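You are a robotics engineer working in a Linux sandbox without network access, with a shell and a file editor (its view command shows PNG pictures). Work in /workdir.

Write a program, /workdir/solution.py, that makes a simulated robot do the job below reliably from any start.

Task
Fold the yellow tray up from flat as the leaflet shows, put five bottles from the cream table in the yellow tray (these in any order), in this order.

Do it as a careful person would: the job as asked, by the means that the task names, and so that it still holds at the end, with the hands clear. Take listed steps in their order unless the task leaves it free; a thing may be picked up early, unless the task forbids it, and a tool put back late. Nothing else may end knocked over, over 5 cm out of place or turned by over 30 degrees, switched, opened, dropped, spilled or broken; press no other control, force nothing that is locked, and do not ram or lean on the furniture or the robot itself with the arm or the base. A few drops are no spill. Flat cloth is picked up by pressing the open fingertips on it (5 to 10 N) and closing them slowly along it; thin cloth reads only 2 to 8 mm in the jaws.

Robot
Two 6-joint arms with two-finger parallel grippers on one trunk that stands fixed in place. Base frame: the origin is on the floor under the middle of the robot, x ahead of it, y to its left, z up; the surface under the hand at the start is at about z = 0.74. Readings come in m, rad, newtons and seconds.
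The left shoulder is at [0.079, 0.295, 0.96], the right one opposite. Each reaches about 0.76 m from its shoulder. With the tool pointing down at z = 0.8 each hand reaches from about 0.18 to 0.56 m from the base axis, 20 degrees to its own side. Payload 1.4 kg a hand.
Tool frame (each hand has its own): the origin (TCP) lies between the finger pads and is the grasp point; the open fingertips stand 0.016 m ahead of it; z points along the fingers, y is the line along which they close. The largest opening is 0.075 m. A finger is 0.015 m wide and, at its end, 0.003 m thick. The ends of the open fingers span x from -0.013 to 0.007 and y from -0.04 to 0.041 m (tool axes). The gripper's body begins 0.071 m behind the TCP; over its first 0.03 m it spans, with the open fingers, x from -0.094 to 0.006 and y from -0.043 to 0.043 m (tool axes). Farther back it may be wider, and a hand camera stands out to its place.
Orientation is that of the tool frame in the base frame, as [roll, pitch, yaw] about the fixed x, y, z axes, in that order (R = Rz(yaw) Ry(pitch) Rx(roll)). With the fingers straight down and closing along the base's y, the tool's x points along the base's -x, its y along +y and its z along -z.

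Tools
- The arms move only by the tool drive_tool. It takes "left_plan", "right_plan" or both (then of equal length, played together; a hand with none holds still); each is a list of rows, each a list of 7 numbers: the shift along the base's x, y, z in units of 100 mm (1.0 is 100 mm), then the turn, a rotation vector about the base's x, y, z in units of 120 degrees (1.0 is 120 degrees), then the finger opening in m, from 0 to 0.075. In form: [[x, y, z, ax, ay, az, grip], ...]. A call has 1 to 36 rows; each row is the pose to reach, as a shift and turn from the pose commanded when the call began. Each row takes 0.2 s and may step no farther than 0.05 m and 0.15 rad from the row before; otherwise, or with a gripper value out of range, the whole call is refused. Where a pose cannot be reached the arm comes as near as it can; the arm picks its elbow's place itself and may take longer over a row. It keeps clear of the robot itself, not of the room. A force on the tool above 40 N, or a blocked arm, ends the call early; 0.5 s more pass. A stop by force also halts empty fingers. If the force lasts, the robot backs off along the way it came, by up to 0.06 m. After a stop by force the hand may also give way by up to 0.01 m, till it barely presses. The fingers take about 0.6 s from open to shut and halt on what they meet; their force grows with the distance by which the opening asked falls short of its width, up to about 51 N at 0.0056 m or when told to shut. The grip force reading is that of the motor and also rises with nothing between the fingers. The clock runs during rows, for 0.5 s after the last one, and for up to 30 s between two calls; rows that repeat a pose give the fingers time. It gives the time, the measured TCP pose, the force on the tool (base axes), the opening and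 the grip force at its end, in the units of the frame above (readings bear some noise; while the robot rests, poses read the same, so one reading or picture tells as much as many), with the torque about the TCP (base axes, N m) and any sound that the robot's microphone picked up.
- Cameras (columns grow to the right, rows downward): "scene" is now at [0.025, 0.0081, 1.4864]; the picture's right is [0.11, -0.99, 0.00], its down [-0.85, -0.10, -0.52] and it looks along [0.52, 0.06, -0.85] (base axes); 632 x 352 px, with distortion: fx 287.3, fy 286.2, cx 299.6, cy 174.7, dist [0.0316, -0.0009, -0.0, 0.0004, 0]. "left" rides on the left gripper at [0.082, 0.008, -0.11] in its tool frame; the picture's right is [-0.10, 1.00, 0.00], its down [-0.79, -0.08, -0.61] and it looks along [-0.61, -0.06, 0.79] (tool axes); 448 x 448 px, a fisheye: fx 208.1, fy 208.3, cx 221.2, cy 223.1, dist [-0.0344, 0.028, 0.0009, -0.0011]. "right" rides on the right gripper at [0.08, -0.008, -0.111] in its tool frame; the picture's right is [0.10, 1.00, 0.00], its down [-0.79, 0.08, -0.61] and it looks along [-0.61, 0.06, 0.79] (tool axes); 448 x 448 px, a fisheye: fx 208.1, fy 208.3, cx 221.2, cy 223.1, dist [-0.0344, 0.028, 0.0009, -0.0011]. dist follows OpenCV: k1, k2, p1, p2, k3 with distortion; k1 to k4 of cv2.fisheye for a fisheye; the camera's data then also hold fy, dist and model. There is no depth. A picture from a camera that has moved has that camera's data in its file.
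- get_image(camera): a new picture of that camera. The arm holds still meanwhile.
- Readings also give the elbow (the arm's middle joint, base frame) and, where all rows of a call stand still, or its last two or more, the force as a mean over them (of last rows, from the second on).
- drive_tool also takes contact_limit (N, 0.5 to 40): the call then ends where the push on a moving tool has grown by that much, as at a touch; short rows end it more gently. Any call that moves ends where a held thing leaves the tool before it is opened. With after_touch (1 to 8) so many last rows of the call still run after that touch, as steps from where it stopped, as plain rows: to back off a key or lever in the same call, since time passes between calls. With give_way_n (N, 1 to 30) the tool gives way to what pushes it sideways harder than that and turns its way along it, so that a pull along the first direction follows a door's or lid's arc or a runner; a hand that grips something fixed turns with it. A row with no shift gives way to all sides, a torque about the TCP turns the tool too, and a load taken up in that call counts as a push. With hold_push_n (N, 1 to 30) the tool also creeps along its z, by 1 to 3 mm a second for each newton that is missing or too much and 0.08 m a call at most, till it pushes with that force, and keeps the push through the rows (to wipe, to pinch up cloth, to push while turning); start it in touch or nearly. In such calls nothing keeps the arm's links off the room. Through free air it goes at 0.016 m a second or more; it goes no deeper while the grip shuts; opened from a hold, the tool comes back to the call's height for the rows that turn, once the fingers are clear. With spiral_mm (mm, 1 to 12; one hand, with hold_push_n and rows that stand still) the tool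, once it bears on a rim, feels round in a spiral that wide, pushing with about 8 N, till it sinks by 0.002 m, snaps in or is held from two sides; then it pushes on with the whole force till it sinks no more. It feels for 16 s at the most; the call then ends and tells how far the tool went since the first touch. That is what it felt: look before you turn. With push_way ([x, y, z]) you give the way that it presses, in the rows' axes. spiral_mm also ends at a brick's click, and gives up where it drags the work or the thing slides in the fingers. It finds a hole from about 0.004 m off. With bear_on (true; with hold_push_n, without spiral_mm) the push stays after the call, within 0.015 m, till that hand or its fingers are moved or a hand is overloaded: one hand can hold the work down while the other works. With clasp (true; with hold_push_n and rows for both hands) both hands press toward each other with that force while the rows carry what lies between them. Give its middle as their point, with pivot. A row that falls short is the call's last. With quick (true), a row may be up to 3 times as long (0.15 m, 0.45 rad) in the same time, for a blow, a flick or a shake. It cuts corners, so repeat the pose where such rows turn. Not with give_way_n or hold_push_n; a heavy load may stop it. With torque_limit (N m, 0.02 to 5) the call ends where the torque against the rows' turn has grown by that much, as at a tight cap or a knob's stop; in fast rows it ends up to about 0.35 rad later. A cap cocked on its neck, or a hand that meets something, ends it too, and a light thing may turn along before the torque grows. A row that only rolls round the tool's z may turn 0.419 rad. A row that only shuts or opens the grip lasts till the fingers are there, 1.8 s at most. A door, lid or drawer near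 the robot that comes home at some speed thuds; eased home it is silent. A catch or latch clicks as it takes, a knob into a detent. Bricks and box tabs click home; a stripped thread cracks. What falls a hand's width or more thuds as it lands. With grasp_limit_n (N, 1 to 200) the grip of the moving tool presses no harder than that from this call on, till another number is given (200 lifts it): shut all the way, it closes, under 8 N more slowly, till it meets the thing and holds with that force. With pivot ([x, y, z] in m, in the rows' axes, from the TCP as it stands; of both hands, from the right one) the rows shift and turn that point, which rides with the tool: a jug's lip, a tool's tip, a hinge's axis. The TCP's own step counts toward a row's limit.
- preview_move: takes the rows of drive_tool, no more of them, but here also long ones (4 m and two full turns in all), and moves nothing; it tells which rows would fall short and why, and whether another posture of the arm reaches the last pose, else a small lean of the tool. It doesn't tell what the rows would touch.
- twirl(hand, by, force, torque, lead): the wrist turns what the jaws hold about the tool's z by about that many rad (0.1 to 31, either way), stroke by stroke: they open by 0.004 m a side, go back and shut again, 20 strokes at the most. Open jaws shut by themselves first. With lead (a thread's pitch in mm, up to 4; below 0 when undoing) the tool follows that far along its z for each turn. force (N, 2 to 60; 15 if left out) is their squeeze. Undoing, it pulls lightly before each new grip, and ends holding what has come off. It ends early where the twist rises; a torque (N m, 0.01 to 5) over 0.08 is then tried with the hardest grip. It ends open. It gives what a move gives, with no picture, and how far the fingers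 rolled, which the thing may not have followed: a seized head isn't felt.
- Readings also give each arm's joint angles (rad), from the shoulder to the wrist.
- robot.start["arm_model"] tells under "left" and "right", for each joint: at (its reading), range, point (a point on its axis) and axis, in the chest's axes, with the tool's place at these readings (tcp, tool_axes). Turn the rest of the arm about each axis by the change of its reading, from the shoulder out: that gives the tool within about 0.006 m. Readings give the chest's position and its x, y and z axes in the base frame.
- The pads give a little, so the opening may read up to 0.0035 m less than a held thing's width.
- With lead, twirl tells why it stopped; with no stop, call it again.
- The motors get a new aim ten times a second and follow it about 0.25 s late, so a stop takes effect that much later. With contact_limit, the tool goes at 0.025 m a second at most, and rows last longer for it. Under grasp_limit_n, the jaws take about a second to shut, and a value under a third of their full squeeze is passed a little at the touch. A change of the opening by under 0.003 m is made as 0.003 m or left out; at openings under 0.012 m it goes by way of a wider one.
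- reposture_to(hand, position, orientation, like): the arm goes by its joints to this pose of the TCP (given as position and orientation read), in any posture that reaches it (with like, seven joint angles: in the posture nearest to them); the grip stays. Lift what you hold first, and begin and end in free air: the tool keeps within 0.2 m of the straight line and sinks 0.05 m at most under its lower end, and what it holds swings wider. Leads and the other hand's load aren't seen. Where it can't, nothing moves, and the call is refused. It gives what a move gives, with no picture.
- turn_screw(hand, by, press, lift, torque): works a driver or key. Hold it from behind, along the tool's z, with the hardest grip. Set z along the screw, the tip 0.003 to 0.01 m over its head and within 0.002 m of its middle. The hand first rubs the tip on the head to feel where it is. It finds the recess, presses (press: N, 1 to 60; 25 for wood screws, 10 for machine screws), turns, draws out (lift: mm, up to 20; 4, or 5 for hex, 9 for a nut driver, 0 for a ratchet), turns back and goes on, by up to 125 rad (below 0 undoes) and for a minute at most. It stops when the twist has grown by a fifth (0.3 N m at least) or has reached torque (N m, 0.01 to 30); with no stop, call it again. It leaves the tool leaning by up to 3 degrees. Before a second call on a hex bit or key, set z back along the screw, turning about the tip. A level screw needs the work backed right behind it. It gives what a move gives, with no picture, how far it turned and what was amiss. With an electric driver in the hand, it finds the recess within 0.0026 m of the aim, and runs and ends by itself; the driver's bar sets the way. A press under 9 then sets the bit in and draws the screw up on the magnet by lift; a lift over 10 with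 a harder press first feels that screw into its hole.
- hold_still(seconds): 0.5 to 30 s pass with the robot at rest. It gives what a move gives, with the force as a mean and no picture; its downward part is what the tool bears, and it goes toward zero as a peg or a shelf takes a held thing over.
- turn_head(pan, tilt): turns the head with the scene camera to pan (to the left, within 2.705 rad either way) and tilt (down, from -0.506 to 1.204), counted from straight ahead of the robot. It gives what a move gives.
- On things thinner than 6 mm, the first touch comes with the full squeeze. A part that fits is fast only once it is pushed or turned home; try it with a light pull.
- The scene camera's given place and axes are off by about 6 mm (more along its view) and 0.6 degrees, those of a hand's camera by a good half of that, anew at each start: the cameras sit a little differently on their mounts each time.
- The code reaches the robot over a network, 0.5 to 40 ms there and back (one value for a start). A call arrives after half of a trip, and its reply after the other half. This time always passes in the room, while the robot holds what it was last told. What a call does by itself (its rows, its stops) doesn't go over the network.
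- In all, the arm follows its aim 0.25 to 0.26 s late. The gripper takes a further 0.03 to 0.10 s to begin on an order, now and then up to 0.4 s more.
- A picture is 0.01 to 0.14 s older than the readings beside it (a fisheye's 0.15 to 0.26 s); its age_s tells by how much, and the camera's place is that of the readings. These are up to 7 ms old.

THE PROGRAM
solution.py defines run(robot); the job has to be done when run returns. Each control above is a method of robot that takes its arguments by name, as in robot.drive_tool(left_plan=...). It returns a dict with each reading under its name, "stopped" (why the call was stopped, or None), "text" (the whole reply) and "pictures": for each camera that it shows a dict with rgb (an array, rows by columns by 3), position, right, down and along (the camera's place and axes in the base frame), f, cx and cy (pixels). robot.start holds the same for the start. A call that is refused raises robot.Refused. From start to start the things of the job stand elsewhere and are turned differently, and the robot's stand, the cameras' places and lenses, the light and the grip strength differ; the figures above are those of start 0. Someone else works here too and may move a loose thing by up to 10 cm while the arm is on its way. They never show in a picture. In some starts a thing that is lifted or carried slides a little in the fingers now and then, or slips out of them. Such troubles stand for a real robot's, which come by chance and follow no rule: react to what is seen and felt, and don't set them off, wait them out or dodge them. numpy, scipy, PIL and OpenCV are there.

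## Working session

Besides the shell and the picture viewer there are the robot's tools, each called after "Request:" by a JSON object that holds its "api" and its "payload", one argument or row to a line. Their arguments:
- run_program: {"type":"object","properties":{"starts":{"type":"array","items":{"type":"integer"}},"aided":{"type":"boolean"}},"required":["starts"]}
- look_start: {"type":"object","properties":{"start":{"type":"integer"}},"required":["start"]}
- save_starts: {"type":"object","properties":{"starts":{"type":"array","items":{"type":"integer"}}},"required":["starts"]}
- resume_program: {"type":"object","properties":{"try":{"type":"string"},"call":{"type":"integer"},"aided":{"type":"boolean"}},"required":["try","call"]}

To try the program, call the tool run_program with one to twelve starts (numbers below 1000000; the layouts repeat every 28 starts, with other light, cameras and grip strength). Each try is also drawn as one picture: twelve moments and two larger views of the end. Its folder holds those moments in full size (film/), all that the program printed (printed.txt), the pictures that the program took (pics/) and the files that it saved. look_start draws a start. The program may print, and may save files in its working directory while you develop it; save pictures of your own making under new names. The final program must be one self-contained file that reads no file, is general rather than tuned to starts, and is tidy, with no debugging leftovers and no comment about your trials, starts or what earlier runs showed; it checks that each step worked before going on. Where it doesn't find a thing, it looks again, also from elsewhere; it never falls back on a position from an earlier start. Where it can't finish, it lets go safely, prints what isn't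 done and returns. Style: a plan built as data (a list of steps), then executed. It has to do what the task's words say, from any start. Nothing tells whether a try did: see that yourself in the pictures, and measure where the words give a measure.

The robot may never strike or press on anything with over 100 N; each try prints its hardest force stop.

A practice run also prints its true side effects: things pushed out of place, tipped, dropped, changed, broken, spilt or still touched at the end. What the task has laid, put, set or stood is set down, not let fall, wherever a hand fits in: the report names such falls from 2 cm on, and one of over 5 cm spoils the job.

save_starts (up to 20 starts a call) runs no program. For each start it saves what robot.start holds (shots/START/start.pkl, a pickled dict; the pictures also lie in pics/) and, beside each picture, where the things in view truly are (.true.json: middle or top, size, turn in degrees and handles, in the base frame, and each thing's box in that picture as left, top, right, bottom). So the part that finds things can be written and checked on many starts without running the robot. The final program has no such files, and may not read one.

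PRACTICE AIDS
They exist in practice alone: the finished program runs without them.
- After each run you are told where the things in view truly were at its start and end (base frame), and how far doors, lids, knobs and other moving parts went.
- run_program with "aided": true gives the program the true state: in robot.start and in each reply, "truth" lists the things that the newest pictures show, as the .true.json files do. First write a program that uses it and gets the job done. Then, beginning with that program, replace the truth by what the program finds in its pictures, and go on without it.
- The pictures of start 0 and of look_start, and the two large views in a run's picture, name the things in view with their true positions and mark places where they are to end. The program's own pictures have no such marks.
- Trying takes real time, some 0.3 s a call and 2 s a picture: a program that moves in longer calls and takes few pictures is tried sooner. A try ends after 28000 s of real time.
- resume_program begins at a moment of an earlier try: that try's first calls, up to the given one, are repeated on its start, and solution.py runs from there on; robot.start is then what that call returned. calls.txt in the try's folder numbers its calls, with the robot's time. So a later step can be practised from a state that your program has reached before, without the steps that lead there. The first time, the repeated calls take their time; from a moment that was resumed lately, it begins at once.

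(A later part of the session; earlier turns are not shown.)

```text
truly, at the start (base frame, m): yellow tray middle [0.511, 0.031, 0.741], turned -85.0 degrees; bottle middle [0.599, 0.306, 0.778], turned 94.0 degrees; yellow tray inside top [0.515, 0.031, 0.743], turned -85.0 degrees; bottle middle [0.339, -0.227, 0.778], turned 158.0 degrees; bottle middle [0.472, 0.334, 0.778], turned -7.0 degrees; bottle middle [0.512, -0.271, 0.778], turned -123.0 degrees; bottle middle [0.412, 0.365, 0.778], turned -89.0 degrees; yellow tray right front ear middle [0.432, -0.117, 0.741], turned to 0.0 degrees (shut 90.0, open 0.0); yellow tray left front ear middle [0.407, 0.163, 0.741], turned to 0.0 degrees (shut 90.0, open 0.0); yellow tray front wall middle [0.419, 0.023, 0.741], turned to 0.0 degrees (shut 90.0, open 0.0); yellow tray left inner wall middle [0.494, 0.222, 0.741], turned to 0.0 degrees (shut 90.0, open 0.0); yellow tray left wall top middle [0.497, 0.195, 0.741], turned to 0.0 degrees (shut 90.0, open 0.0); yellow tray left outer wall middle [0.499, 0.168, 0.741], turned to 0.0 degrees (shut 90.0, open 0.0); yellow tray right outer wall middle [0.523, -0.106, 0.741], turned to 0.0 degrees (shut 90.0, open 0.0); yellow tray right wall top middle [0.526, -0.133, 0.741], turned to 0.0 degrees (shut 90.0, open 0.0); yellow tray right inner wall middle [0.528, -0.16, 0.741], turned to 0.0 degrees (shut 90.0, open 0.0)
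truly, at the end (base frame, m): yellow tray middle [0.436, 0.047, 0.741], turned -69.0 degrees; bottle middle [0.433, -0.021, 0.781], turned 172.0 degrees; yellow tray inside top [0.44, 0.048, 0.743], turned -69.0 degrees; bottle middle [0.384, 0.096, 0.781], turned 15.0 degrees; bottle middle [0.438, 0.049, 0.781], turned -121.0 degrees; bottle middle [0.444, 0.118, 0.781], turned -61.0 degrees; bottle middle [0.477, -0.003, 0.781], turned 100.0 degrees; deer card middle [0.353, -0.452, 0.824], turned -90.0 degrees; yellow tray left wall top middle [0.397, 0.15, 0.79], turned to 88.7 degrees (shut 90.0, open 0.0); yellow tray left outer wall middle [0.396, 0.153, 0.766], turned to 89.4 degrees (shut 90.0, open 0.0); yellow tray left inner wall middle [0.399, 0.147, 0.766], turned to 90.4 degrees (shut 90.0, open 0.0); yellow tray right wall top middle [0.475, -0.056, 0.79], turned to 90.3 degrees (shut 90.0, open 0.0); yellow tray right outer wall middle [0.476, -0.059, 0.766], turned to 89.4 degrees (shut 90.0, open 0.0); yellow tray right inner wall middle [0.474, -0.053, 0.766], turned to 88.8 degrees (shut 90.0, open 0.0); fish card middle [0.415, -0.53, 0.824], turned -90.0 degrees; yellow tray front wall middle [0.372, 0.023, 0.766], turned to 90.6 degrees (shut 90.0, open 0.0)
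truly, parts that move: yellow tray right front ear turns from 90 (shut) to 0 (open) degrees: 0 at the start, 0 to 130.4 on the way, 89.6 at the end; yellow tray left front ear turns from 90 (shut) to 0 (open) degrees: 0 at the start, 0 to 131.8 on the way, 89.6 at the end; yellow tray front wall turns from 90 (shut) to 0 (open) degrees: 0 at the start, 0 to 91.9 on the way, 90.6 at the end; yellow tray left inner wall turns from 90 (shut) to 0 (open) degrees: 0 at the start, 0 to 107.8 on the way, 90.4 at the end; yellow tray left wall top turns from 90 (shut) to 0 (open) degrees: 0 at the start, 0 to 99.7 on the way, 88.7 at the end; yellow tray left outer wall turns from 90 (shut) to 0 (open) degrees: 0 at the start, 0 to 90.8 on the way, 89.4 at the end; yellow tray right outer wall turns from 90 (shut) to 0 (open) degrees: 0 at the start, 0 to 90.6 on the way, 89.4 at the end; yellow tray right wall top turns from 90 (shut) to 0 (open) degrees: 0 at the start, 0 to 99.9 on the way, 90.3 at the end

start 44: the program ran to its end; ended at 1122 s after 439 calls; force stops 0; side effects: none; picture: runs/094_start44/film.png
truly, at the start (base frame, m): yellow tray middle [0.485, 0.247, 0.741], turned -96.0 degrees; bottle middle [0.35, 0.493, 0.778], turned -105.0 degrees; yellow tray inside top [0.489, 0.247, 0.743], turned -96.0 degrees; bottle middle [0.572, 0.481, 0.778], turned 96.0 degrees; bottle middle [0.376, 0.429, 0.778], turned -6.0 degrees; bottle middle [0.587, -0.083, 0.778], turned -97.0 degrees; bottle middle [0.363, -0.058, 0.778], turned 156.0 degrees; yellow tray right front ear middle [0.379, 0.117, 0.741], turned to 0.0 degrees (shut 90.0, open 0.0); yellow tray left front ear middle [0.409, 0.397, 0.741], turned to 0.0 degrees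 (shut 90.0, open 0.0); yellow tray front wall middle [0.393, 0.257, 0.741], turned to 0.0 degrees (shut 90.0, open 0.0); yellow tray right inner wall middle [0.465, 0.057, 0.741], turned to 0.0 degrees (shut 90.0, open 0.0); yellow tray right wall top middle [0.468, 0.083, 0.741], turned to 0.0 degrees (shut 90.0, open 0.0); yellow tray right outer wall middle [0.471, 0.111, 0.741], turned to 0.0 degrees (shut 90.0, open 0.0); yellow tray left outer wall middle [0.5, 0.384, 0.741], turned to 0.0 degrees (shut 90.0, open 0.0); yellow tray left wall top middle [0.503, 0.411, 0.741], turned to 0.0 degrees (shut 90.0, open 0.0); yellow tray left inner wall middle [0.506, 0.438, 0.741], turned to 0.0 degrees (shut 90.0, open 0.0)
truly, at the end (base frame, m): yellow tray middle [0.406, 0.1, 0.741], turned -89.0 degrees; bottle middle [0.427, 0.171, 0.781], turned -59.0 degrees; yellow tray inside top [0.41, 0.1, 0.743], turned -89.0 degrees; bottle middle [0.38, 0.16, 0.781], turned -133.0 degrees; bottle middle [0.379, 0.036, 0.781], turned 78.0 degrees; bottle middle [0.407, 0.097, 0.781], turned 148.0 degrees; bottle middle [0.438, 0.039, 0.781], turned -104.0 degrees; deer card middle [0.353, -0.302, 0.824], turned -90.0 degrees; yellow tray left wall top middle [0.405, 0.211, 0.79], turned to 90.4 degrees (shut 90.0, open 0.0); fish card middle [0.415, -0.38, 0.824], turned -90.0 degrees; yellow tray left outer wall middle [0.405, 0.214, 0.766], turned to 89.4 degrees (shut 90.0, open 0.0); yellow tray left inner wall middle [0.405, 0.207, 0.766], turned to 88.8 degrees (shut 90.0, open 0.0); yellow tray front wall middle [0.337, 0.099, 0.766], turned to 90.6 degrees (shut 90.0, open 0.0); car card middle [0.471, -0.458, 0.824], turned -90.0 degrees; yellow tray back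 wall middle [0.475, 0.101, 0.766], turned to 89.4 degrees (shut 90.0, open 0.0); yellow tray right wall top middle [0.408, -0.01, 0.789], turned to 93.1 degrees (shut 90.0, open 0.0)
truly, parts that move: yellow tray right front ear turns from 90 (shut) to 0 (open) degrees: 0 at the start, 0 to 133.6 on the way, 89.6 at the end; yellow tray left front ear turns from 90 (shut) to 0 (open) degrees: 0 at the start, 0 to 132.2 on the way, 89.6 at the end; yellow tray front wall turns from 90 (shut) to 0 (open) degrees: 0 at the start, 0 to 91.6 on the way, 90.6 at the end; yellow tray right inner wall turns from 90 (shut) to 0 (open) degrees: 0 at the start, 0 to 109.8 on the way, 86.1 at the end; yellow tray right wall top turns from 90 (shut) to 0 (open) degrees: 0 at the start, 0 to 100 on the way, 93.1 at the end; yellow tray right outer wall turns from 90 (shut) to 0 (open) degrees: 0 at the start, 0 to 90.6 on the way, 89.4 at the end; yellow tray left outer wall turns from 90 (shut) to 0 (open) degrees: 0 at the start, 0 to 90.7 on the way, 89.4 at the end; yellow tray left wall top turns from 90 (shut) to 0 (open) degrees: 0 at the start, 0 to 98.8 on the way, 90.4 at the end

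start 45: the program ran to its end; ended at 872 s after 366 calls; force stops 0; side effects: none; picture: runs/094_start45/film.png
truly, at the start (base frame, m): yellow tray middle [0.44, 0.187, 0.741], turned -63.0 degrees; bottle middle [0.483, -0.172, 0.778], turned -114.0 degrees; yellow tray inside top [0.444, 0.189, 0.743], turned -63.0 degrees; bottle middle [0.605, 0.405, 0.778], turned 0.0 degrees; bottle middle [0.383, -0.177, 0.778], turned -179.0 degrees; bottle middle [0.344, 0.402, 0.778], turned -100.0 degrees; bottle middle [0.469, 0.427, 0.778], turned 93.0 degrees; yellow tray left inner wall middle [0.354, 0.358, 0.741], turned to 0.0 degrees (shut 90.0, open 0.0); yellow tray left wall top middle [0.366, 0.334, 0.741], turned to 0.0 degrees (shut 90.0, open 0.0); yellow tray left outer wall middle [0.378, 0.31, 0.741], turned to 0.0 degrees (shut 90.0, open 0.0); yellow tray left front ear middle [0.295, 0.271, 0.741], turned to 0.0 degrees (shut 90.0, open 0.0); yellow tray left back ear middle [0.459, 0.354, 0.741], turned to 0.0 degrees (shut 90.0, open 0.0); yellow tray right front ear middle [0.422, 0.02, 0.741], turned to 0.0 degrees (shut 90.0, open 0.0); yellow tray front wall middle [0.357, 0.145, 0.741], turned to 0.0 degrees (shut 90.0, open 0.0); yellow tray right outer wall middle [0.503, 0.064, 0.741], turned to 0.0 degrees (shut 90.0, open 0.0); yellow tray right wall top middle [0.515, 0.04, 0.741], turned to 0.0 degrees (shut 90.0, open 0.0)
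truly, at the end (base frame, m): yellow tray middle [0.425, 0.119, 0.741], turned -107.0 degrees; bottle middle [0.415, 0.186, 0.781], turned -124.0 degrees; yellow tray inside top [0.428, 0.117, 0.743], turned -107.0 degrees; bottle middle [0.421, 0.129, 0.781], turned 44.0 degrees; bottle middle [0.382, 0.064, 0.781], turned 150.0 degrees; bottle middle [0.431, 0.049, 0.781], turned -142.0 degrees; bottle middle [0.466, 0.174, 0.781], turned 15.0 degrees; deer card middle [0.353, -0.352, 0.824], turned -90.0 degrees; yellow tray left wall top middle [0.456, 0.224, 0.789], turned to 92.6 degrees (shut 90.0, open 0.0); yellow tray front wall middle [0.359, 0.138, 0.766], turned to 90.6 degrees (shut 90.0, open 0.0); fish card middle [0.415, -0.43, 0.824], turned -90.0 degrees; yellow tray left inner wall middle [0.455, 0.221, 0.766], turned to 86.5 degrees (shut 90.0, open 0.0); yellow tray left outer wall middle [0.457, 0.227, 0.766], turned to 89.4 degrees (shut 90.0, open 0.0); yellow tray right wall top middle [0.393, 0.013, 0.79], turned to 89.4 degrees (shut 90.0, open 0.0); yellow tray back wall middle [0.491, 0.099, 0.766], turned to 89.4 degrees (shut 90.0, open 0.0); yellow tray right inner wall middle [0.394, 0.016, 0.766], turned to 89.7 degrees (shut 90.0, open 0.0)
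truly, parts that move: yellow tray left inner wall turns from 90 (shut) to 0 (open) degrees: 0 at the start, 0 to 106.5 on the way, 86.5 at the end; yellow tray left wall top turns from 90 (shut) to 0 (open) degrees: 0 at the start, 0 to 98.9 on the way, 92.6 at the end; yellow tray left outer wall turns from 90 (shut) to 0 (open) degrees: 0 at the start, 0 to 90.9 on the way, 89.4 at the end; yellow tray left front ear turns from 90 (shut) to 0 (open) degrees: 0 at the start, 0 to 130.9 on the way, 89.6 at the end; yellow tray left back ear turns from 90 (shut) to 0 (open) degrees: 0 at the start, -2.1 to 130.3 on the way, 89.6 at the end; yellow tray right front ear turns from 90 (shut) to 0 (open) degrees: 0 at the start, 0 to 126.8 on the way, 89.6 at the end; yellow tray front wall turns from 90 (shut) to 0 (open) degrees: 0 at the start, 0 to 92.1 on the way, 90.6 at the end; yellow tray right outer wall turns from 90 (shut) to 0 (open) degrees: 0 at the start, 0 to 90.6 on the way, 89.4 at the end
```

```bash
cd /workdir; for d in runs/094_*; do echo "== $d"; grep -E "TROUBLE|ALL DONE|GAVE|Error|note:|FAIL|^cpu" $d/out.txt | grep -v "click, click" | sed 's/ | .*//' | cut -c1-170; done
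```

```text
== runs/094_start40
!! TROUBLE 3 call 123 the left hand cannot reach that far
!! TROUBLE 3 call 139 the left hand cannot reach that far
!! TROUBLE 3 call 164 the left hand cannot reach that far
ALL DONE t 996.0 mishaps 3
cpu 100 s
== runs/094_start41
!! TROUBLE 3 call 138 the left hand cannot reach that far
!! TROUBLE 3 call 163 the left hand cannot reach that far
   note: 257 ['left hand out of reach, approached as far as the arm can: row 15 (row 15: the arm would meet the other arm; short by 0.005 m and 0.0 rad)']
!! TROUBLE 9 call 257 the left arm was stopped: out of reach
   note: 341 ['stopped in row 2 (left hand): the held thing left the tool; the commanded pose is now the measured one']
   note: 346 ['stopped in row 2 (left hand): the held thing left the tool; the commanded pose is now the measured one']
   note: 351 ['stopped in row 2 (left hand): the held thing left the tool; the commanded pose is now the measured one']
   note: 358 ['stopped in row 4 (left hand): the force on the tool passed its limit at 40 N (the readings are from after the stop); the commanded pose is now the measured
!! TROUBLE 10 call 367 the tabs did not click home
   note: 392 ['left hand out of reach, approached as far as the arm can: row 2 (row 2: the arm would meet the other arm; short by 0.004 m and 0.035 rad)']
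!! TROUBLE 10 call 392 the left arm was stopped: out of reach
   note: 420 ['left hand out of reach, approached as far as the arm can: row 2 (row 2: the arm would meet the other arm; short by 0.004 m and 0.07 rad)', 'stopped in row 
   note: 424 ['left hand out of reach, approached as far as the arm can: row 1 (row 1: the arm would meet the other arm; short by 0.009 m and 0.017 rad)']
!! TROUBLE 10 call 424 the left arm was stopped: out of reach
   note: 452 ['left hand out of reach, approached as far as the arm can: row 2 (row 2: the arm would meet the other arm; short by 0.004 m and 0.087 rad)']
!! TROUBLE 10 call 452 the left arm was stopped: out of reach
GAVE UP
cpu 160 s
== runs/094_start42
ALL DONE t 896.7 mishaps 0
cpu 93 s
== runs/094_start43
ALL DONE t 803.2 mishaps 0
cpu 102 s
== runs/094_start44
!! TROUBLE 3 call 172 the left hand cannot reach that far
!! TROUBLE 3 call 188 the left hand cannot reach that far
!! TROUBLE 3 call 204 the left hand cannot reach that far
ALL DONE t 1121.5 mishaps 3
cpu 130 s
== runs/094_start45
ALL DONE t 871.7 mishaps 0
cpu 95 s
== runs/094_start51
ALL DONE t 1086.7 mishaps 0
cpu 117 s
== runs/094_start55
   note: 252 ['stopped in row 2 (left hand): the held thing left the tool; the commanded pose is now the measured one']
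ALL DONE t 886.9 mishaps 0
cpu 100 s
== runs/094_start56
!! TROUBLE 3 call 139 the left hand cannot reach that far
!! TROUBLE 3 call 164 the left hand cannot reach that far
!! TROUBLE 3 call 189 the left hand cannot reach that far
   note: 353 ['stopped in row 4 (right hand): the force on the tool passed its limit at 40 N (the readings are from after the stop); the commanded pose is now the measure
  fit 411 FAIL [[93, 44]] moved [0. 0.] 0.0 
!! TROUBLE 17 call 413 the left camera does not show the tray as expected
ALL DONE t 1083.7 mishaps 4
cpu 112 s
== runs/094_start58
ALL DONE t 863.8 mishaps 0
cpu 88 s
== runs/094_start62
!! TROUBLE 3 call 121 the left hand cannot reach that far
!! TROUBLE 3 call 146 the left hand cannot reach that far
!! TROUBLE 3 call 168 the left hand cannot reach that far
!! TROUBLE 3 call 184 the left hand cannot reach that far
GAVE UP
cpu 74 s
== runs/094_start82
   note: 286 ['stopped in row 2 (right hand): the held thing left the tool; the commanded pose is now the measured one']
ALL DONE t 906.5 mishaps 0
cpu 99 s
```

```bash
cd /workdir; wc -l src/*.py
```

```text
    74 src/a_math.py
    94 src/b_kin.py
    98 src/c_cam.py
   183 src/d_rig.py
   147 src/e_tray.py
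   181 src/f_sight.py
   169 src/g_room.py
   358 src/h_moves.py
   235 src/i_job.py
   503 src/j_steps.py
    39 src/k_plan.py
  2081 total
```

```bash
cd /workdir; cat src/j_steps.py
```

```text
# ---------------------------------------------------------------- the steps of the job

SPOTS = [(-.027, .064), (-.027, -.064), (0, 0), (.027, .064), (.027, -.064)]      # for the bottles; the near ones are filled first


def swept(works=(), trays=()):
    """The low spheres (x, y, z, radius) of some works and of the tray at some places, where no bottle may stand."""
    spheres = [np.c_[work.spheres.reshape(-1, 3), np.tile(BULK, len(work.spheres))] for work in works]
    for tray in trays:
        spheres += [np.insert(tray.rim(), 3, .008, 1), np.insert(tray.at(np.outer([-.05, 0, .05], Y)), 3, .06, 1)]
    spheres = np.concatenate(spheres)
    return spheres[spheres[:, 2] - spheres[:, 3] < TABLE + HEIGHT + .012]


def clearance(bottle, zone):
    return (bottle.distance(zone[:, :3]) - zone[:, 3]).min(initial=1)


class Job(Hands):
    """The work on the tray and the bottles. Each step looks at what it has done, and raises Trouble if that fell short."""

    def __init__(self, robot):
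        super().__init__(robot)
        self.hold, self.stage = None, None      # the work by which a hand holds the tray, and for what stage
        self.zone = np.zeros((0, 4))            # what the folding is expected to sweep

    # ---- taking stock

    def survey(self):
        """Find the blank, learn the arms' errors from views of it, and map the table."""
        if self.surveyed:
            return
        self.tray = self.find_blank()
        self.go_home()
        before = self.tray = self.find_blank()
        self.calibrate()
        after = self.find_blank()
        if np.linalg.norm(after.centre - before.centre) > .006 or abs(after.yaw - before.yaw) > 2:
            raise Trouble('the blank was moved')
        cameras, centre = [self.rig.picture(name) for name in ('scene', *SIDES)], self.tray.centre
        if not self.fit(cameras):
            raise Trouble('the cameras disagree about the blank')
        for camera in cameras:
            camera.p = camera.p + centre - self.tray.centre
        self.tray.centre = centre
        self.rig.scene = cameras[0].p, cameras[0].R
        self.room.find_edges(cameras, self.tray)
        self.room.find_bottles(cameras, self.tray)
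        self.room.find_leaflet(cameras[0], self.tray)
        self.surveyed = True

    def find_blank(self):
        camera, blank = self.rig.picture('scene'), self.tray.folded({})
        locate(blank, camera, range(-88, 90, 4))
        track(blank, [camera])
        self.room = Room(blank)
        return blank

    def inspect(self):
        """With both hands out of the way, find the tray, its shape and the bottles anew."""
        self.let_go()
        cameras = [self.rig.picture(name) for name in ('scene', *SIDES)]
        places = [(camera.p, camera.R) for camera in cameras]
        if not self.fit(cameras, self.unsure):
            for camera, place in zip(cameras, places):
                camera.p, camera.R = place
            locate(self.tray, cameras[0], self.tray.yaw + np.arange(-60, 61, 4))
            if not self.fit(cameras, self.unsure):
                raise Trouble('the tray was not made out')
        self.count_bottles(cameras)

    def recover(self):
        """After a mishap, an end that is rolled in but not latched may have sprung open."""
        self.unsure |= {('outer', e) for e in (1, -1) if self.tray.angles['top', e] > CURLED} - self.locked
        self.inspect()

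    def count_bottles(self, cameras):
        """Tell the bottles that stand in the tray from the others; those put there earlier may be hidden by now."""
        self.room.find_bottles(cameras, self.tray)
        found = [(bottle, bottle.seen_from(self.tray)) for bottle in self.room.bottles]
        inside = {bottle: own for bottle, own in found if len(self.locked) == len(HINGES) and own.standing and (abs(own.foot[:2]) < [HALF_WIDTH, HALF_LENGTH]).all()}
        hidden = [bottle for bottle in self.loaded if all(own.distance(bottle.middle) > .01 for _, own in found)]
        self.room.bottles = [bottle for bottle, _ in found if bottle not in inside]
        self.loaded = [*inside.values(), *hidden[:max(BOTTLES - len(found), 0)]]

    def search(self):
        """Look for bottles from above the tray too."""
        self.inspect()
        cameras = [self.rig.picture(name) for name in ('scene', *SIDES)]
        for side, arm in self.arms.items():
            bearing = math.degrees(math.atan2(*(self.tray.centre - arm.chain.points[0])[1::-1]))
            self.travel(side, Way(self.tray.centre + swing(X, bearing, Y) * -.02 + UP * .13, aimed(bearing, 5), OPEN))
            cameras.append(self.rig.picture(side))
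            self.go_home()
        self.fit(cameras)
        self.count_bottles(cameras)

    def let_go(self):
        """Open each hand, draw it back along its fingers and take it home; one that is hindered tries again after the other."""
        for side in sorted(SIDES, key=lambda side: bool(self.hold) and side == self.hold.side) * 2:
            arm = self.arms[side]
            with contextlib.suppress(Trouble):
                if self.free(side, arm.spheres()[None])[0] < .01 and arm.point()[2] < TABLE + .075:
                    here = Way(arm.point(), arm.pose()[1], arm.grip)
                    self.rig.move(side, let_off(here, min(max(arm.width + .02, .03), OPEN)), .015, grasp_limit_n=200)
                self.rest(side)
        if self.tray.angles['wall', -1] > 60 and not self.locked:
            self.tray.angles['wall', -1] = springback(100)
            self.unsure.discard(('wall', -1))
        self.hold = self.stage = None
        self.go_home()

    # ---- preparing a move

    def begin(self, choice):
        """Choose how to do a move, go to its start and look from there."""
        other = [self.arms[OTHER[choice.side]].spheres()]
        work = self.choose(choice, other, firm=self.room.bottles)
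        if work.margin < -.004 or any(clearance(bottle, swept([work])) < -.002 for bottle in self.room.bottles):
            zone = swept([self.choose(choice, other)], [self.tray])
            self.inspect()
            self.make_room(zone)
            raise Trouble(f'the {work.side} hand had no room to {work.script.__name__.replace("_", " ")}')
        self.approach(work)
        return work

    def approach(self, work):
        if not self.hold:
            self.rest(OTHER[work.side], work.spheres)
        self.travel(work.side, self.tray.place(work.phases(self.tray)['near'])[0])
        self.look(work.side)

    def play(self, work, *phases, step=.012, **options):
        ways = work.phases(self.tray)
        self.go(work.side, sum((ways[phase] for phase in phases), []), step, **options)

    def steady(self, stage):
        """Have the hand that does not work in this stage hold the near wall, with the tray where the other can work."""
        if self.stage == stage:
            return
        e = 1 if stage == -1 else -1
        stations, grip, ahead = None, None, work_ahead(self.tray.angles, stage)
        if self.hold and self.hold.side == HAND_AT[e]:
            hold = Choice(self.hold.side, clamp, self.tray.angles, **self.hold.setting)
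            stations, grip, _ = self.placing(self.tray, hold, ahead, self.room.bottles)
        if grip and grip.margin > .002:
            self.slide(grip, stations)
        else:
            if self.hold:
                self.inspect()
            hold = ways_to_clamp(self.tray.angles, e)
            if self.choose(hold).margin < .003:
                self.fetch(ways_to_clamp(self.tray.angles, -e), [hold, *ahead])
                self.inspect()
            self.fetch(hold, ahead)
        self.stage = stage

    def fetch(self, hold, ahead):
        """Take hold of the near wall and slide the tray to where the work ahead can be done."""
        def plan(firm):
            stations, grip, works = self.placing(self.tray, hold, ahead, firm)
            if grip is None or grip.margin < -.004:
                raise Trouble('no place was found to work on the tray')
            return (grip, stations), swept([grip, *works], stations)

        grip, stations = self.cleared(plan)
        self.take_hold(grip)
        self.slide(grip, stations)

    def slide(self, grip, stations):
        """Slide the tray along some stations, and once more if the pictures show it off the last."""
        arm, goal = self.arms[grip.side], stations[-1]
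        for _ in range(2):
            here = stations[0]
            if length(goal.centre - here.centre) < .006 and abs(goal.yaw - here.yaw) < 3:
                return
            held = arm.aim().but(p=here.local(arm.aim().p), R=here.T.T @ arm.aim().R, force=NO_FORCE)
            ways = [station.place([held.but(UP * .003)])[0] for station in stations]
            self.rest(OTHER[grip.side], [arm.spheres_at(way) for way in ways])
            self.rig.move(grip.side, [ways[0].but(rows=2), *ways[1:], ways[-1].but(-UP * .003, rows=2),
                                      ways[-1].but(-UP * .003, force=-10 * UP, rows=3)], .012, .06)
            self.tray = goal.folded(self.tray.angles)
            if not self.fit([self.picture('scene'), self.picture(OTHER[grip.side])]):
                raise Trouble('the tray did not follow the hand')
            stations = [self.tray, goal]

    def take_hold(self, work):
        self.approach(work)
        self.play(work, 'near', 'straddle')
        self.play(work, 'pinch', grasp_limit_n=200)
        if not .001 < self.arms[work.side].width < .005:
            raise Trouble('the near wall is not between the fingers')
        self.rig.move(work.side, [self.arms[work.side].aim().but(force=-12 * UP, rows=2)])
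        self.hold = work

    # ---- folding

    def crease_near_wall(self):
        """Pin the blank where it lies with one hand and crease the near wall with the other."""
        shape = self.tray.angles
        if shape['wall', -1] >= CREASED:
            return

        def plan(firm):
            plans = []
            for e in (1, -1):
                works = [self.choose(choice, firm=firm) for choice in ways_to_crease(shape, -1, e)]
                other = np.concatenate([work.spheres[::3] for work in works])
                works.append(self.choose(ways_to_pin({**shape, ('wall', -1): 80}, -1, e), other, firm=firm))
                plans.append((min(work.merit for work in works) + .003 * (shape['ear', -1, e] > 11), e, works))
            _, e, works = max(plans, key=lambda plan: plan[0])
            return (e, works[-1]), swept(works, [self.tray])

        if not len(self.zone):
            self.forecast()
        e, work = self.cleared(plan)
        self.approach(work)
        self.play(work, 'near', 'press')
        self.hold = work
        self.crease(-1, e)
        self.inspect()

    def crease_far_wall(self):
        if self.tray.angles['wall', 1] < CREASED:
            self.steady('wall')
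            self.crease(1, 1)

    def crease(self, s, e):
        """Raise an ear off the table and swing its wall up by it, until the wall stays up far enough to be clamped."""
        wall, ear = ('wall', s), ('ear', s, e)
        for _ in range(9):
            shape = self.tray.angles
            if shape[wall] >= CREASED:
                return
            if shape[ear] < 11 and shape[wall] < 14:
                work = self.begin(ways_to_flick(shape, s, e))
                self.land(work.side, work.phases(self.tray)['land'][0])
                self.play(work, 'lift', step=.02)
            else:
                work = self.begin(ways_to_stroke(shape, s, e))
                phases = work.phases(self.tray)
                self.go(work.side, phases['near'] + phases['scoop'] + phases['pinch'], .008, grasp_limit_n=200)
                if not .001 < self.arms[work.side].width < .006:
                    raise Trouble('the ear is not between the fingers')
                self.go(work.side, phases['swing'])
                self.rig.wait(20 if 55 < work.setting['top'] < 85 else 2)
                self.go(work.side, phases['leave'])
            self.look(work.side, [wall, ear])
        raise Trouble('the wall does not stay up')

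    def stand_far_wall(self):
        """Bend the far wall beyond the upright. It lags between the pads, so the hand goes some degrees farther."""
        wall, ear = ('wall', 1), ('ear', 1, 1)
        for beyond in (4, 9):
            if self.tray.angles[wall] >= UPRIGHT[wall] or self.tray.angles[ear] > TURNED_IN:
                return
            self.steady('wall')
            work = self.begin(ways_to_overfold(self.tray.angles, 1))
            self.play(work, 'near', 'straddle')
            self.play(work, 'pinch')
            if not .001 < self.arms[work.side].width < .009:
                raise Trouble('the far wall is not between the fingers')
            phases = work.phases(self.tray, depth=np.clip(self.where(work.side)[2], .009, .03), top=work.setting['top'] + beyond)
            self.go(work.side, phases['swing'])
            self.rig.wait(20)
            self.go(work.side, phases['leave'])
            self.look(work.side, [wall, ear])
        if self.tray.angles[wall] < STANDING:
            raise Trouble('the far wall does not stand')

    def turn_ear_in(self, s, e):
        ear = 'ear', s, e
        if self.tray.angles[ear] > TURNED_IN:
            return
        self.steady(e)
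        work = self.begin(ways_to_fold_ear(self.tray.angles, s, e))
        phases = work.phases(self.tray)
        self.go(work.side, phases['near'] + phases['sweep'])
        self.go(work.side, phases['pinch'] + phases['leave'])
        self.look(work.side, [ear])
        if self.tray.angles[ear] <= TURNED_IN:
            raise Trouble('the ear sprang back')

    def lift_flap(self, e):
        if self.tray.angles['outer', e] + self.tray.angles['top', e] > LIFTED:
            return
        self.steady(e)
        work = self.begin(ways_at_flap(raise_flap, self.tray.angles, e))
        self.play(work, 'near', 'wait')
        held = self.arms[self.hold.side].aim()
        eased = held.but(force=NO_FORCE)
        self.rig.move(self.hold.side, [eased.but(rows=2), eased.but(UP * .028, rows=4)])
        self.play(work, 'slip')
        self.rig.move(self.hold.side, [eased.but(rows=4), held.but(rows=3)])
        self.play(work, 'bend', 'leave')
        self.look(work.side, [('outer', e)])
        if self.tray.angles['outer', e] <= LIFTED:
            raise Trouble('the end flap stayed down')

    def close_end(self, e):
        """Roll the flap over the ears and click its tabs into the floor."""
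        if ('inner', e) in self.locked:
            return
        self.steady(e)
        self.rig.clicked = False
        try:
            for _ in range(3):
                self.snap(self.begin(ways_at_flap(latch, self.tray.angles, e)) if self.tray.rolled(e) else self.roll(e))
                if self.is_ajar(e):
                    self.press_down(e)
                    self.is_ajar(e)
                if self.rig.clicked:
                    return
            raise Trouble('the tabs did not click home')
        finally:
            if self.rig.clicked:
                held = {hinge for hinge in HINGES if hinge[0] == 'wall' or hinge[-1] == e}
                self.tray.angles.update({**dict.fromkeys(held, 90), **end_shape(e, 90, 82, 97)})
                self.locked, self.unsure = self.locked | held, self.unsure - held

    def is_ajar(self, e):
        """Whether an end has neither clicked nor, as the cameras show it, sprung open."""
        if self.rig.clicked:
            return False
        self.look(HAND_AT[e], [('outer', e)])
        return self.tray.rolled(e)

    def level_end(self, e):
        """Press a latched end down, so that its tabs sit deep in their slots."""
        if self.tray.angles['top', e] < 90:
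            if self.hold:
                self.inspect()
            self.press_down(e)
            self.tray.angles.update(end_shape(e, 90, 90, 90))

    def roll(self, e):
        """Roll a flap in, and give the work that follows, for which the hand is then in place."""
        shape = self.tray.angles
        work = self.begin(ways_at_flap(roll_again if shape['top', e] + shape['inner', e] > 85 else roll_end, shape, e))
        phases = work.phases(self.tray)
        self.go(work.side, phases['near'] + phases['behind'])
        self.push(work.side, phases['push'], 16)
        work.script = latch
        return work

    def snap(self, work):
        """Work the tabs into their slots. The squeeze also shows just where the end is."""
        side, flat = work.side, 0
        self.play(work, 'straddle')
        for _ in range(4):
            self.play(work, 'squeeze', grasp_limit_n=200)
            width = self.arms[side].width
            if not .006 < width < .02:
                raise Trouble('the end is not between the fingers')
            self.tray.centre = self.tray.at(Y * (self.where(side) - work.phases(self.tray)['squeeze'][0].p))
            phases, flat = work.phases(self.tray, width=width), flat + (width < .0105)
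            self.go(side, phases['drag'], pressing=True)
            if self.rig.clicked or flat == 2:
                break
        self.go(side, phases['leave'])

    def press_down(self, e):
        work = self.begin(ways_to_press(self.tray.angles, e))
        self.play(work, 'near', 'above')
        phases = work.phases(self.tray)
        miss = Y * (phases['above'][0].p - self.where(work.side))
        self.go(work.side, [way.but(miss) for way in phases['press']], pressing=True)
        self.go(work.side, phases['leave'])

    # ---- bottles

    def forecast(self):
        """Reckon what the later stages will sweep, so that a bottle is seldom set aside twice."""
        tray, zones = self.tray.folded({('wall', -1): 45}), []
        for stage, e in (('wall', -1), (1, -1), (-1, 1)):
            hold, ahead = ways_to_clamp(tray.angles, e), work_ahead(tray.angles, stage)
            if self.margins(hold, tray).max() < .003:
                hold, ahead = ways_to_clamp(tray.angles, -e), [hold, *ahead]
            stations, grip, works = self.placing(tray, hold, ahead)
            zones.append(swept([grip, *works] if grip else [], stations))
            tray = stations[-1].folded(UPRIGHT if stage == 'wall' else {('ear', s, stage): 90 for s in (1, -1)})
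        self.zone = np.concatenate(zones)

    def cleared(self, plan):
        """Make a plan and clear the zone that it sweeps; where a bottle cannot be moved, plan anew round it."""
        firm = []
        while True:
            result, zone = plan(firm)
            stuck = self.make_room(zone, firm)
            if not stuck:
                return result
            firm += stuck

    def make_room(self, zone, firm=()):
        """Set aside the bottles that stand in a zone, and give those for which no way was found."""
        for _ in range(BOTTLES + 1):
            blocking = [bottle for bottle in self.room.bottles if bottle not in firm and clearance(bottle, zone) < .006]
            plan = self.plan_carry(blocking, lambda bottle: self.parking(bottle, zone), (-45, 0, 45))
            if not plan:
                break
            self.move_bottle(*plan)
        self.go_home()
        return blocking

    def parking(self, bottle, zone):
        """A few good places for a bottle outside a zone, with their costs."""
        room = self.room
        feet = Map([room.near + .035, room.right + .04], [.68, room.left - .07], TABLE, .02).points.reshape(-1, 3)
        middles, others = feet + UP * HEIGHT / 2, [other for other in room.bottles if other is not bottle]
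        around = np.min([room.gaps(middles, .06), self.tray.distances(middles).min(-1) - .055,
                         *(other.distance(middles) - .045 for other in others)], 0)
        reach = np.min([length((feet - arm.chain.points[0])[:, :2]) for arm in self.arms.values()], 0)
        feet, reach = (column[(around > 0) & (reach < .6)] for column in (feet, reach))
        now, later = (A([clearance(Bottle(foot), spheres) for foot in feet]) for spheres in (zone, self.zone))
        costs = (.5 * np.maximum(.018 - now, 0) + 1. * (now < .008) + .08 * np.maximum(.025 - later, 0)
                 + .01 * length(feet - bottle.foot) + .015 * abs(reach - .42))
        places = {}
        while len(places) < 4 and len(costs) and costs.min() < 1:
            foot = feet[np.argmin(costs)]
            places[tuple(self.tray.local(foot))] = costs.min()
            costs[length(feet - foot) < .05] = 1
        return places

    def plan_carry(self, bottles, places, headings):
        """A good way to take one of some bottles to one of its places (tray frame, with costs), and that bottle."""
        reaches = [(length((bottle.foot - arm.chain.points[0])[:2]), side, bottle) for bottle in bottles for side, arm in self.arms.items()]
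        plans = []
        for reach, side, bottle in sorted(reaches, key=lambda row: row[0]):
            others, goals = [other for other in self.bottles() if other is not bottle], {}
            for place, cost in places(bottle).items():
                line = np.linspace(bottle.middle, self.tray.at(place) + UP * .03, 30)
                rise = (.095 if any(other.distance(line).min() < RADIUS + .006 for other in others)
                        else .068 if self.tray.distances(line).min() < .04 else .025)
                goals[(*place, rise)] = cost + .02 * rise
            if not goals or reach > .72:
                continue
            own, shoulder = bottle.seen_from(self.tray), self.tray.local(self.arms[side].chain.points[0])
            about_it = dict(others=[self.arms[OTHER[side]].spheres_at(ALOFT[OTHER[side]])], firm=others, loose=())
            takes = [self.choose(choice, **about_it) for choice in ways_to_take(side, self.tray.angles, own, shoulder)]
            holds = {work.setting['hold']: work.cost for work in takes if work.margin > -.004}
            if not holds:
                continue
            choice = Choice(side, carry, self.tray.angles, HINGES, bottle=own, hold=holds, goal=goals, heading=about_at(0, headings, 1e-5))
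            plans.append((self.choose(choice, **about_it), bottle))
            if plans[-1][0].merit > min(ENOUGH - .003 - choice.costs.min(), .003) and plans[-1][0].margin > .004:
                break
        return max((plan for plan in plans if plan[0].margin > -.004), key=lambda plan: plan[0].merit, default=None)

    def move_bottle(self, work, bottle):
        side, arm, goal, rise = work.side, self.arms[work.side], A(work.setting['goal'][:3]), work.setting['goal'][3]
        self.rest(OTHER[side], work.spheres)
        arm.error = np.zeros(3)
        self.travel(side, self.tray.place(work.phases(self.tray)['near'])[0])
        if refine(bottle, [self.rig.picture(side)], self.tray, (.016, .004)) < .45:
            raise Trouble('the bottle is no longer there')
        ways = work.phases(self.tray, bottle=bottle.seen_from(self.tray))
        self.go(side, ways['near'] + ways['down'])
        self.go(side, ways['shut'], grasp_limit_n=25)
        if not .032 < arm.width < .041:
            raise Trouble('the bottle is not between the fingers')
        inside, below = goal[2] > CARD / 2, min(self.where(side, ways['shut'][0].tool)[2] - ways['shut'][0].p[2], 0)
        try:
            self.go(side, ways['carry'], .02, carrying=True)
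            bottle.foot, bottle.axis = self.tray.at(goal) + UP * rise, UP
            if inside:
                self.look(side)
            self.go(side, [way.but(UP * below) for way in ways['lower']], .01, carrying=True)
        except Trouble:
            if arm.width > .03:
                here = Way(self.where(side), self.tray.T.T @ arm.pose()[1], arm.grip)
                self.go(side, [here.but(p=[*here.p[:2], ways['back'][0].p[2] - TIP[2]]), *ways['back']])
            raise
        self.go(side, [way.but(UP * below) for way in ways['leave']], grasp_limit_n=200)
        bottle.foot = self.tray.at(goal)
        if inside:
            self.room.bottles.remove(bottle)
            self.loaded.append(Bottle(goal))

    def load(self, count):
        """Have this many bottles stand in the tray. One that cannot be put there in one go is first set down elsewhere."""
        if self.hold:
            self.inspect()
        self.zone = self.zone[:0]
        for _ in range(4):
            if not self.room.bottles and len(self.loaded) < count:
                self.search()
            if len(self.loaded) >= count:
                return
            spots = {(v, u, CARD): .003 * np.sign(v) for v, u in SPOTS if all(bottle.distance(A([v, u, .03])) > RADIUS for bottle in self.loaded)}
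            spots = {spot: cost - min(spots.values()) for spot, cost in spots.items()}
            plan = (self.plan_carry(self.room.bottles, lambda bottle: spots, (-20, 0, 20))
                    or self.plan_carry(self.room.bottles, lambda bottle: self.parking(bottle, A([[*bottle.middle, .04]])), (-45, 0, 45)))
            if not plan:
                break
            self.move_bottle(*plan)
        raise Trouble('no way was found to move a bottle' if self.room.bottles else 'no more bottles were found')

    def check(self):
        self.inspect()
        if len(self.loaded) < BOTTLES:
            raise Trouble('a bottle is not in its place')
```

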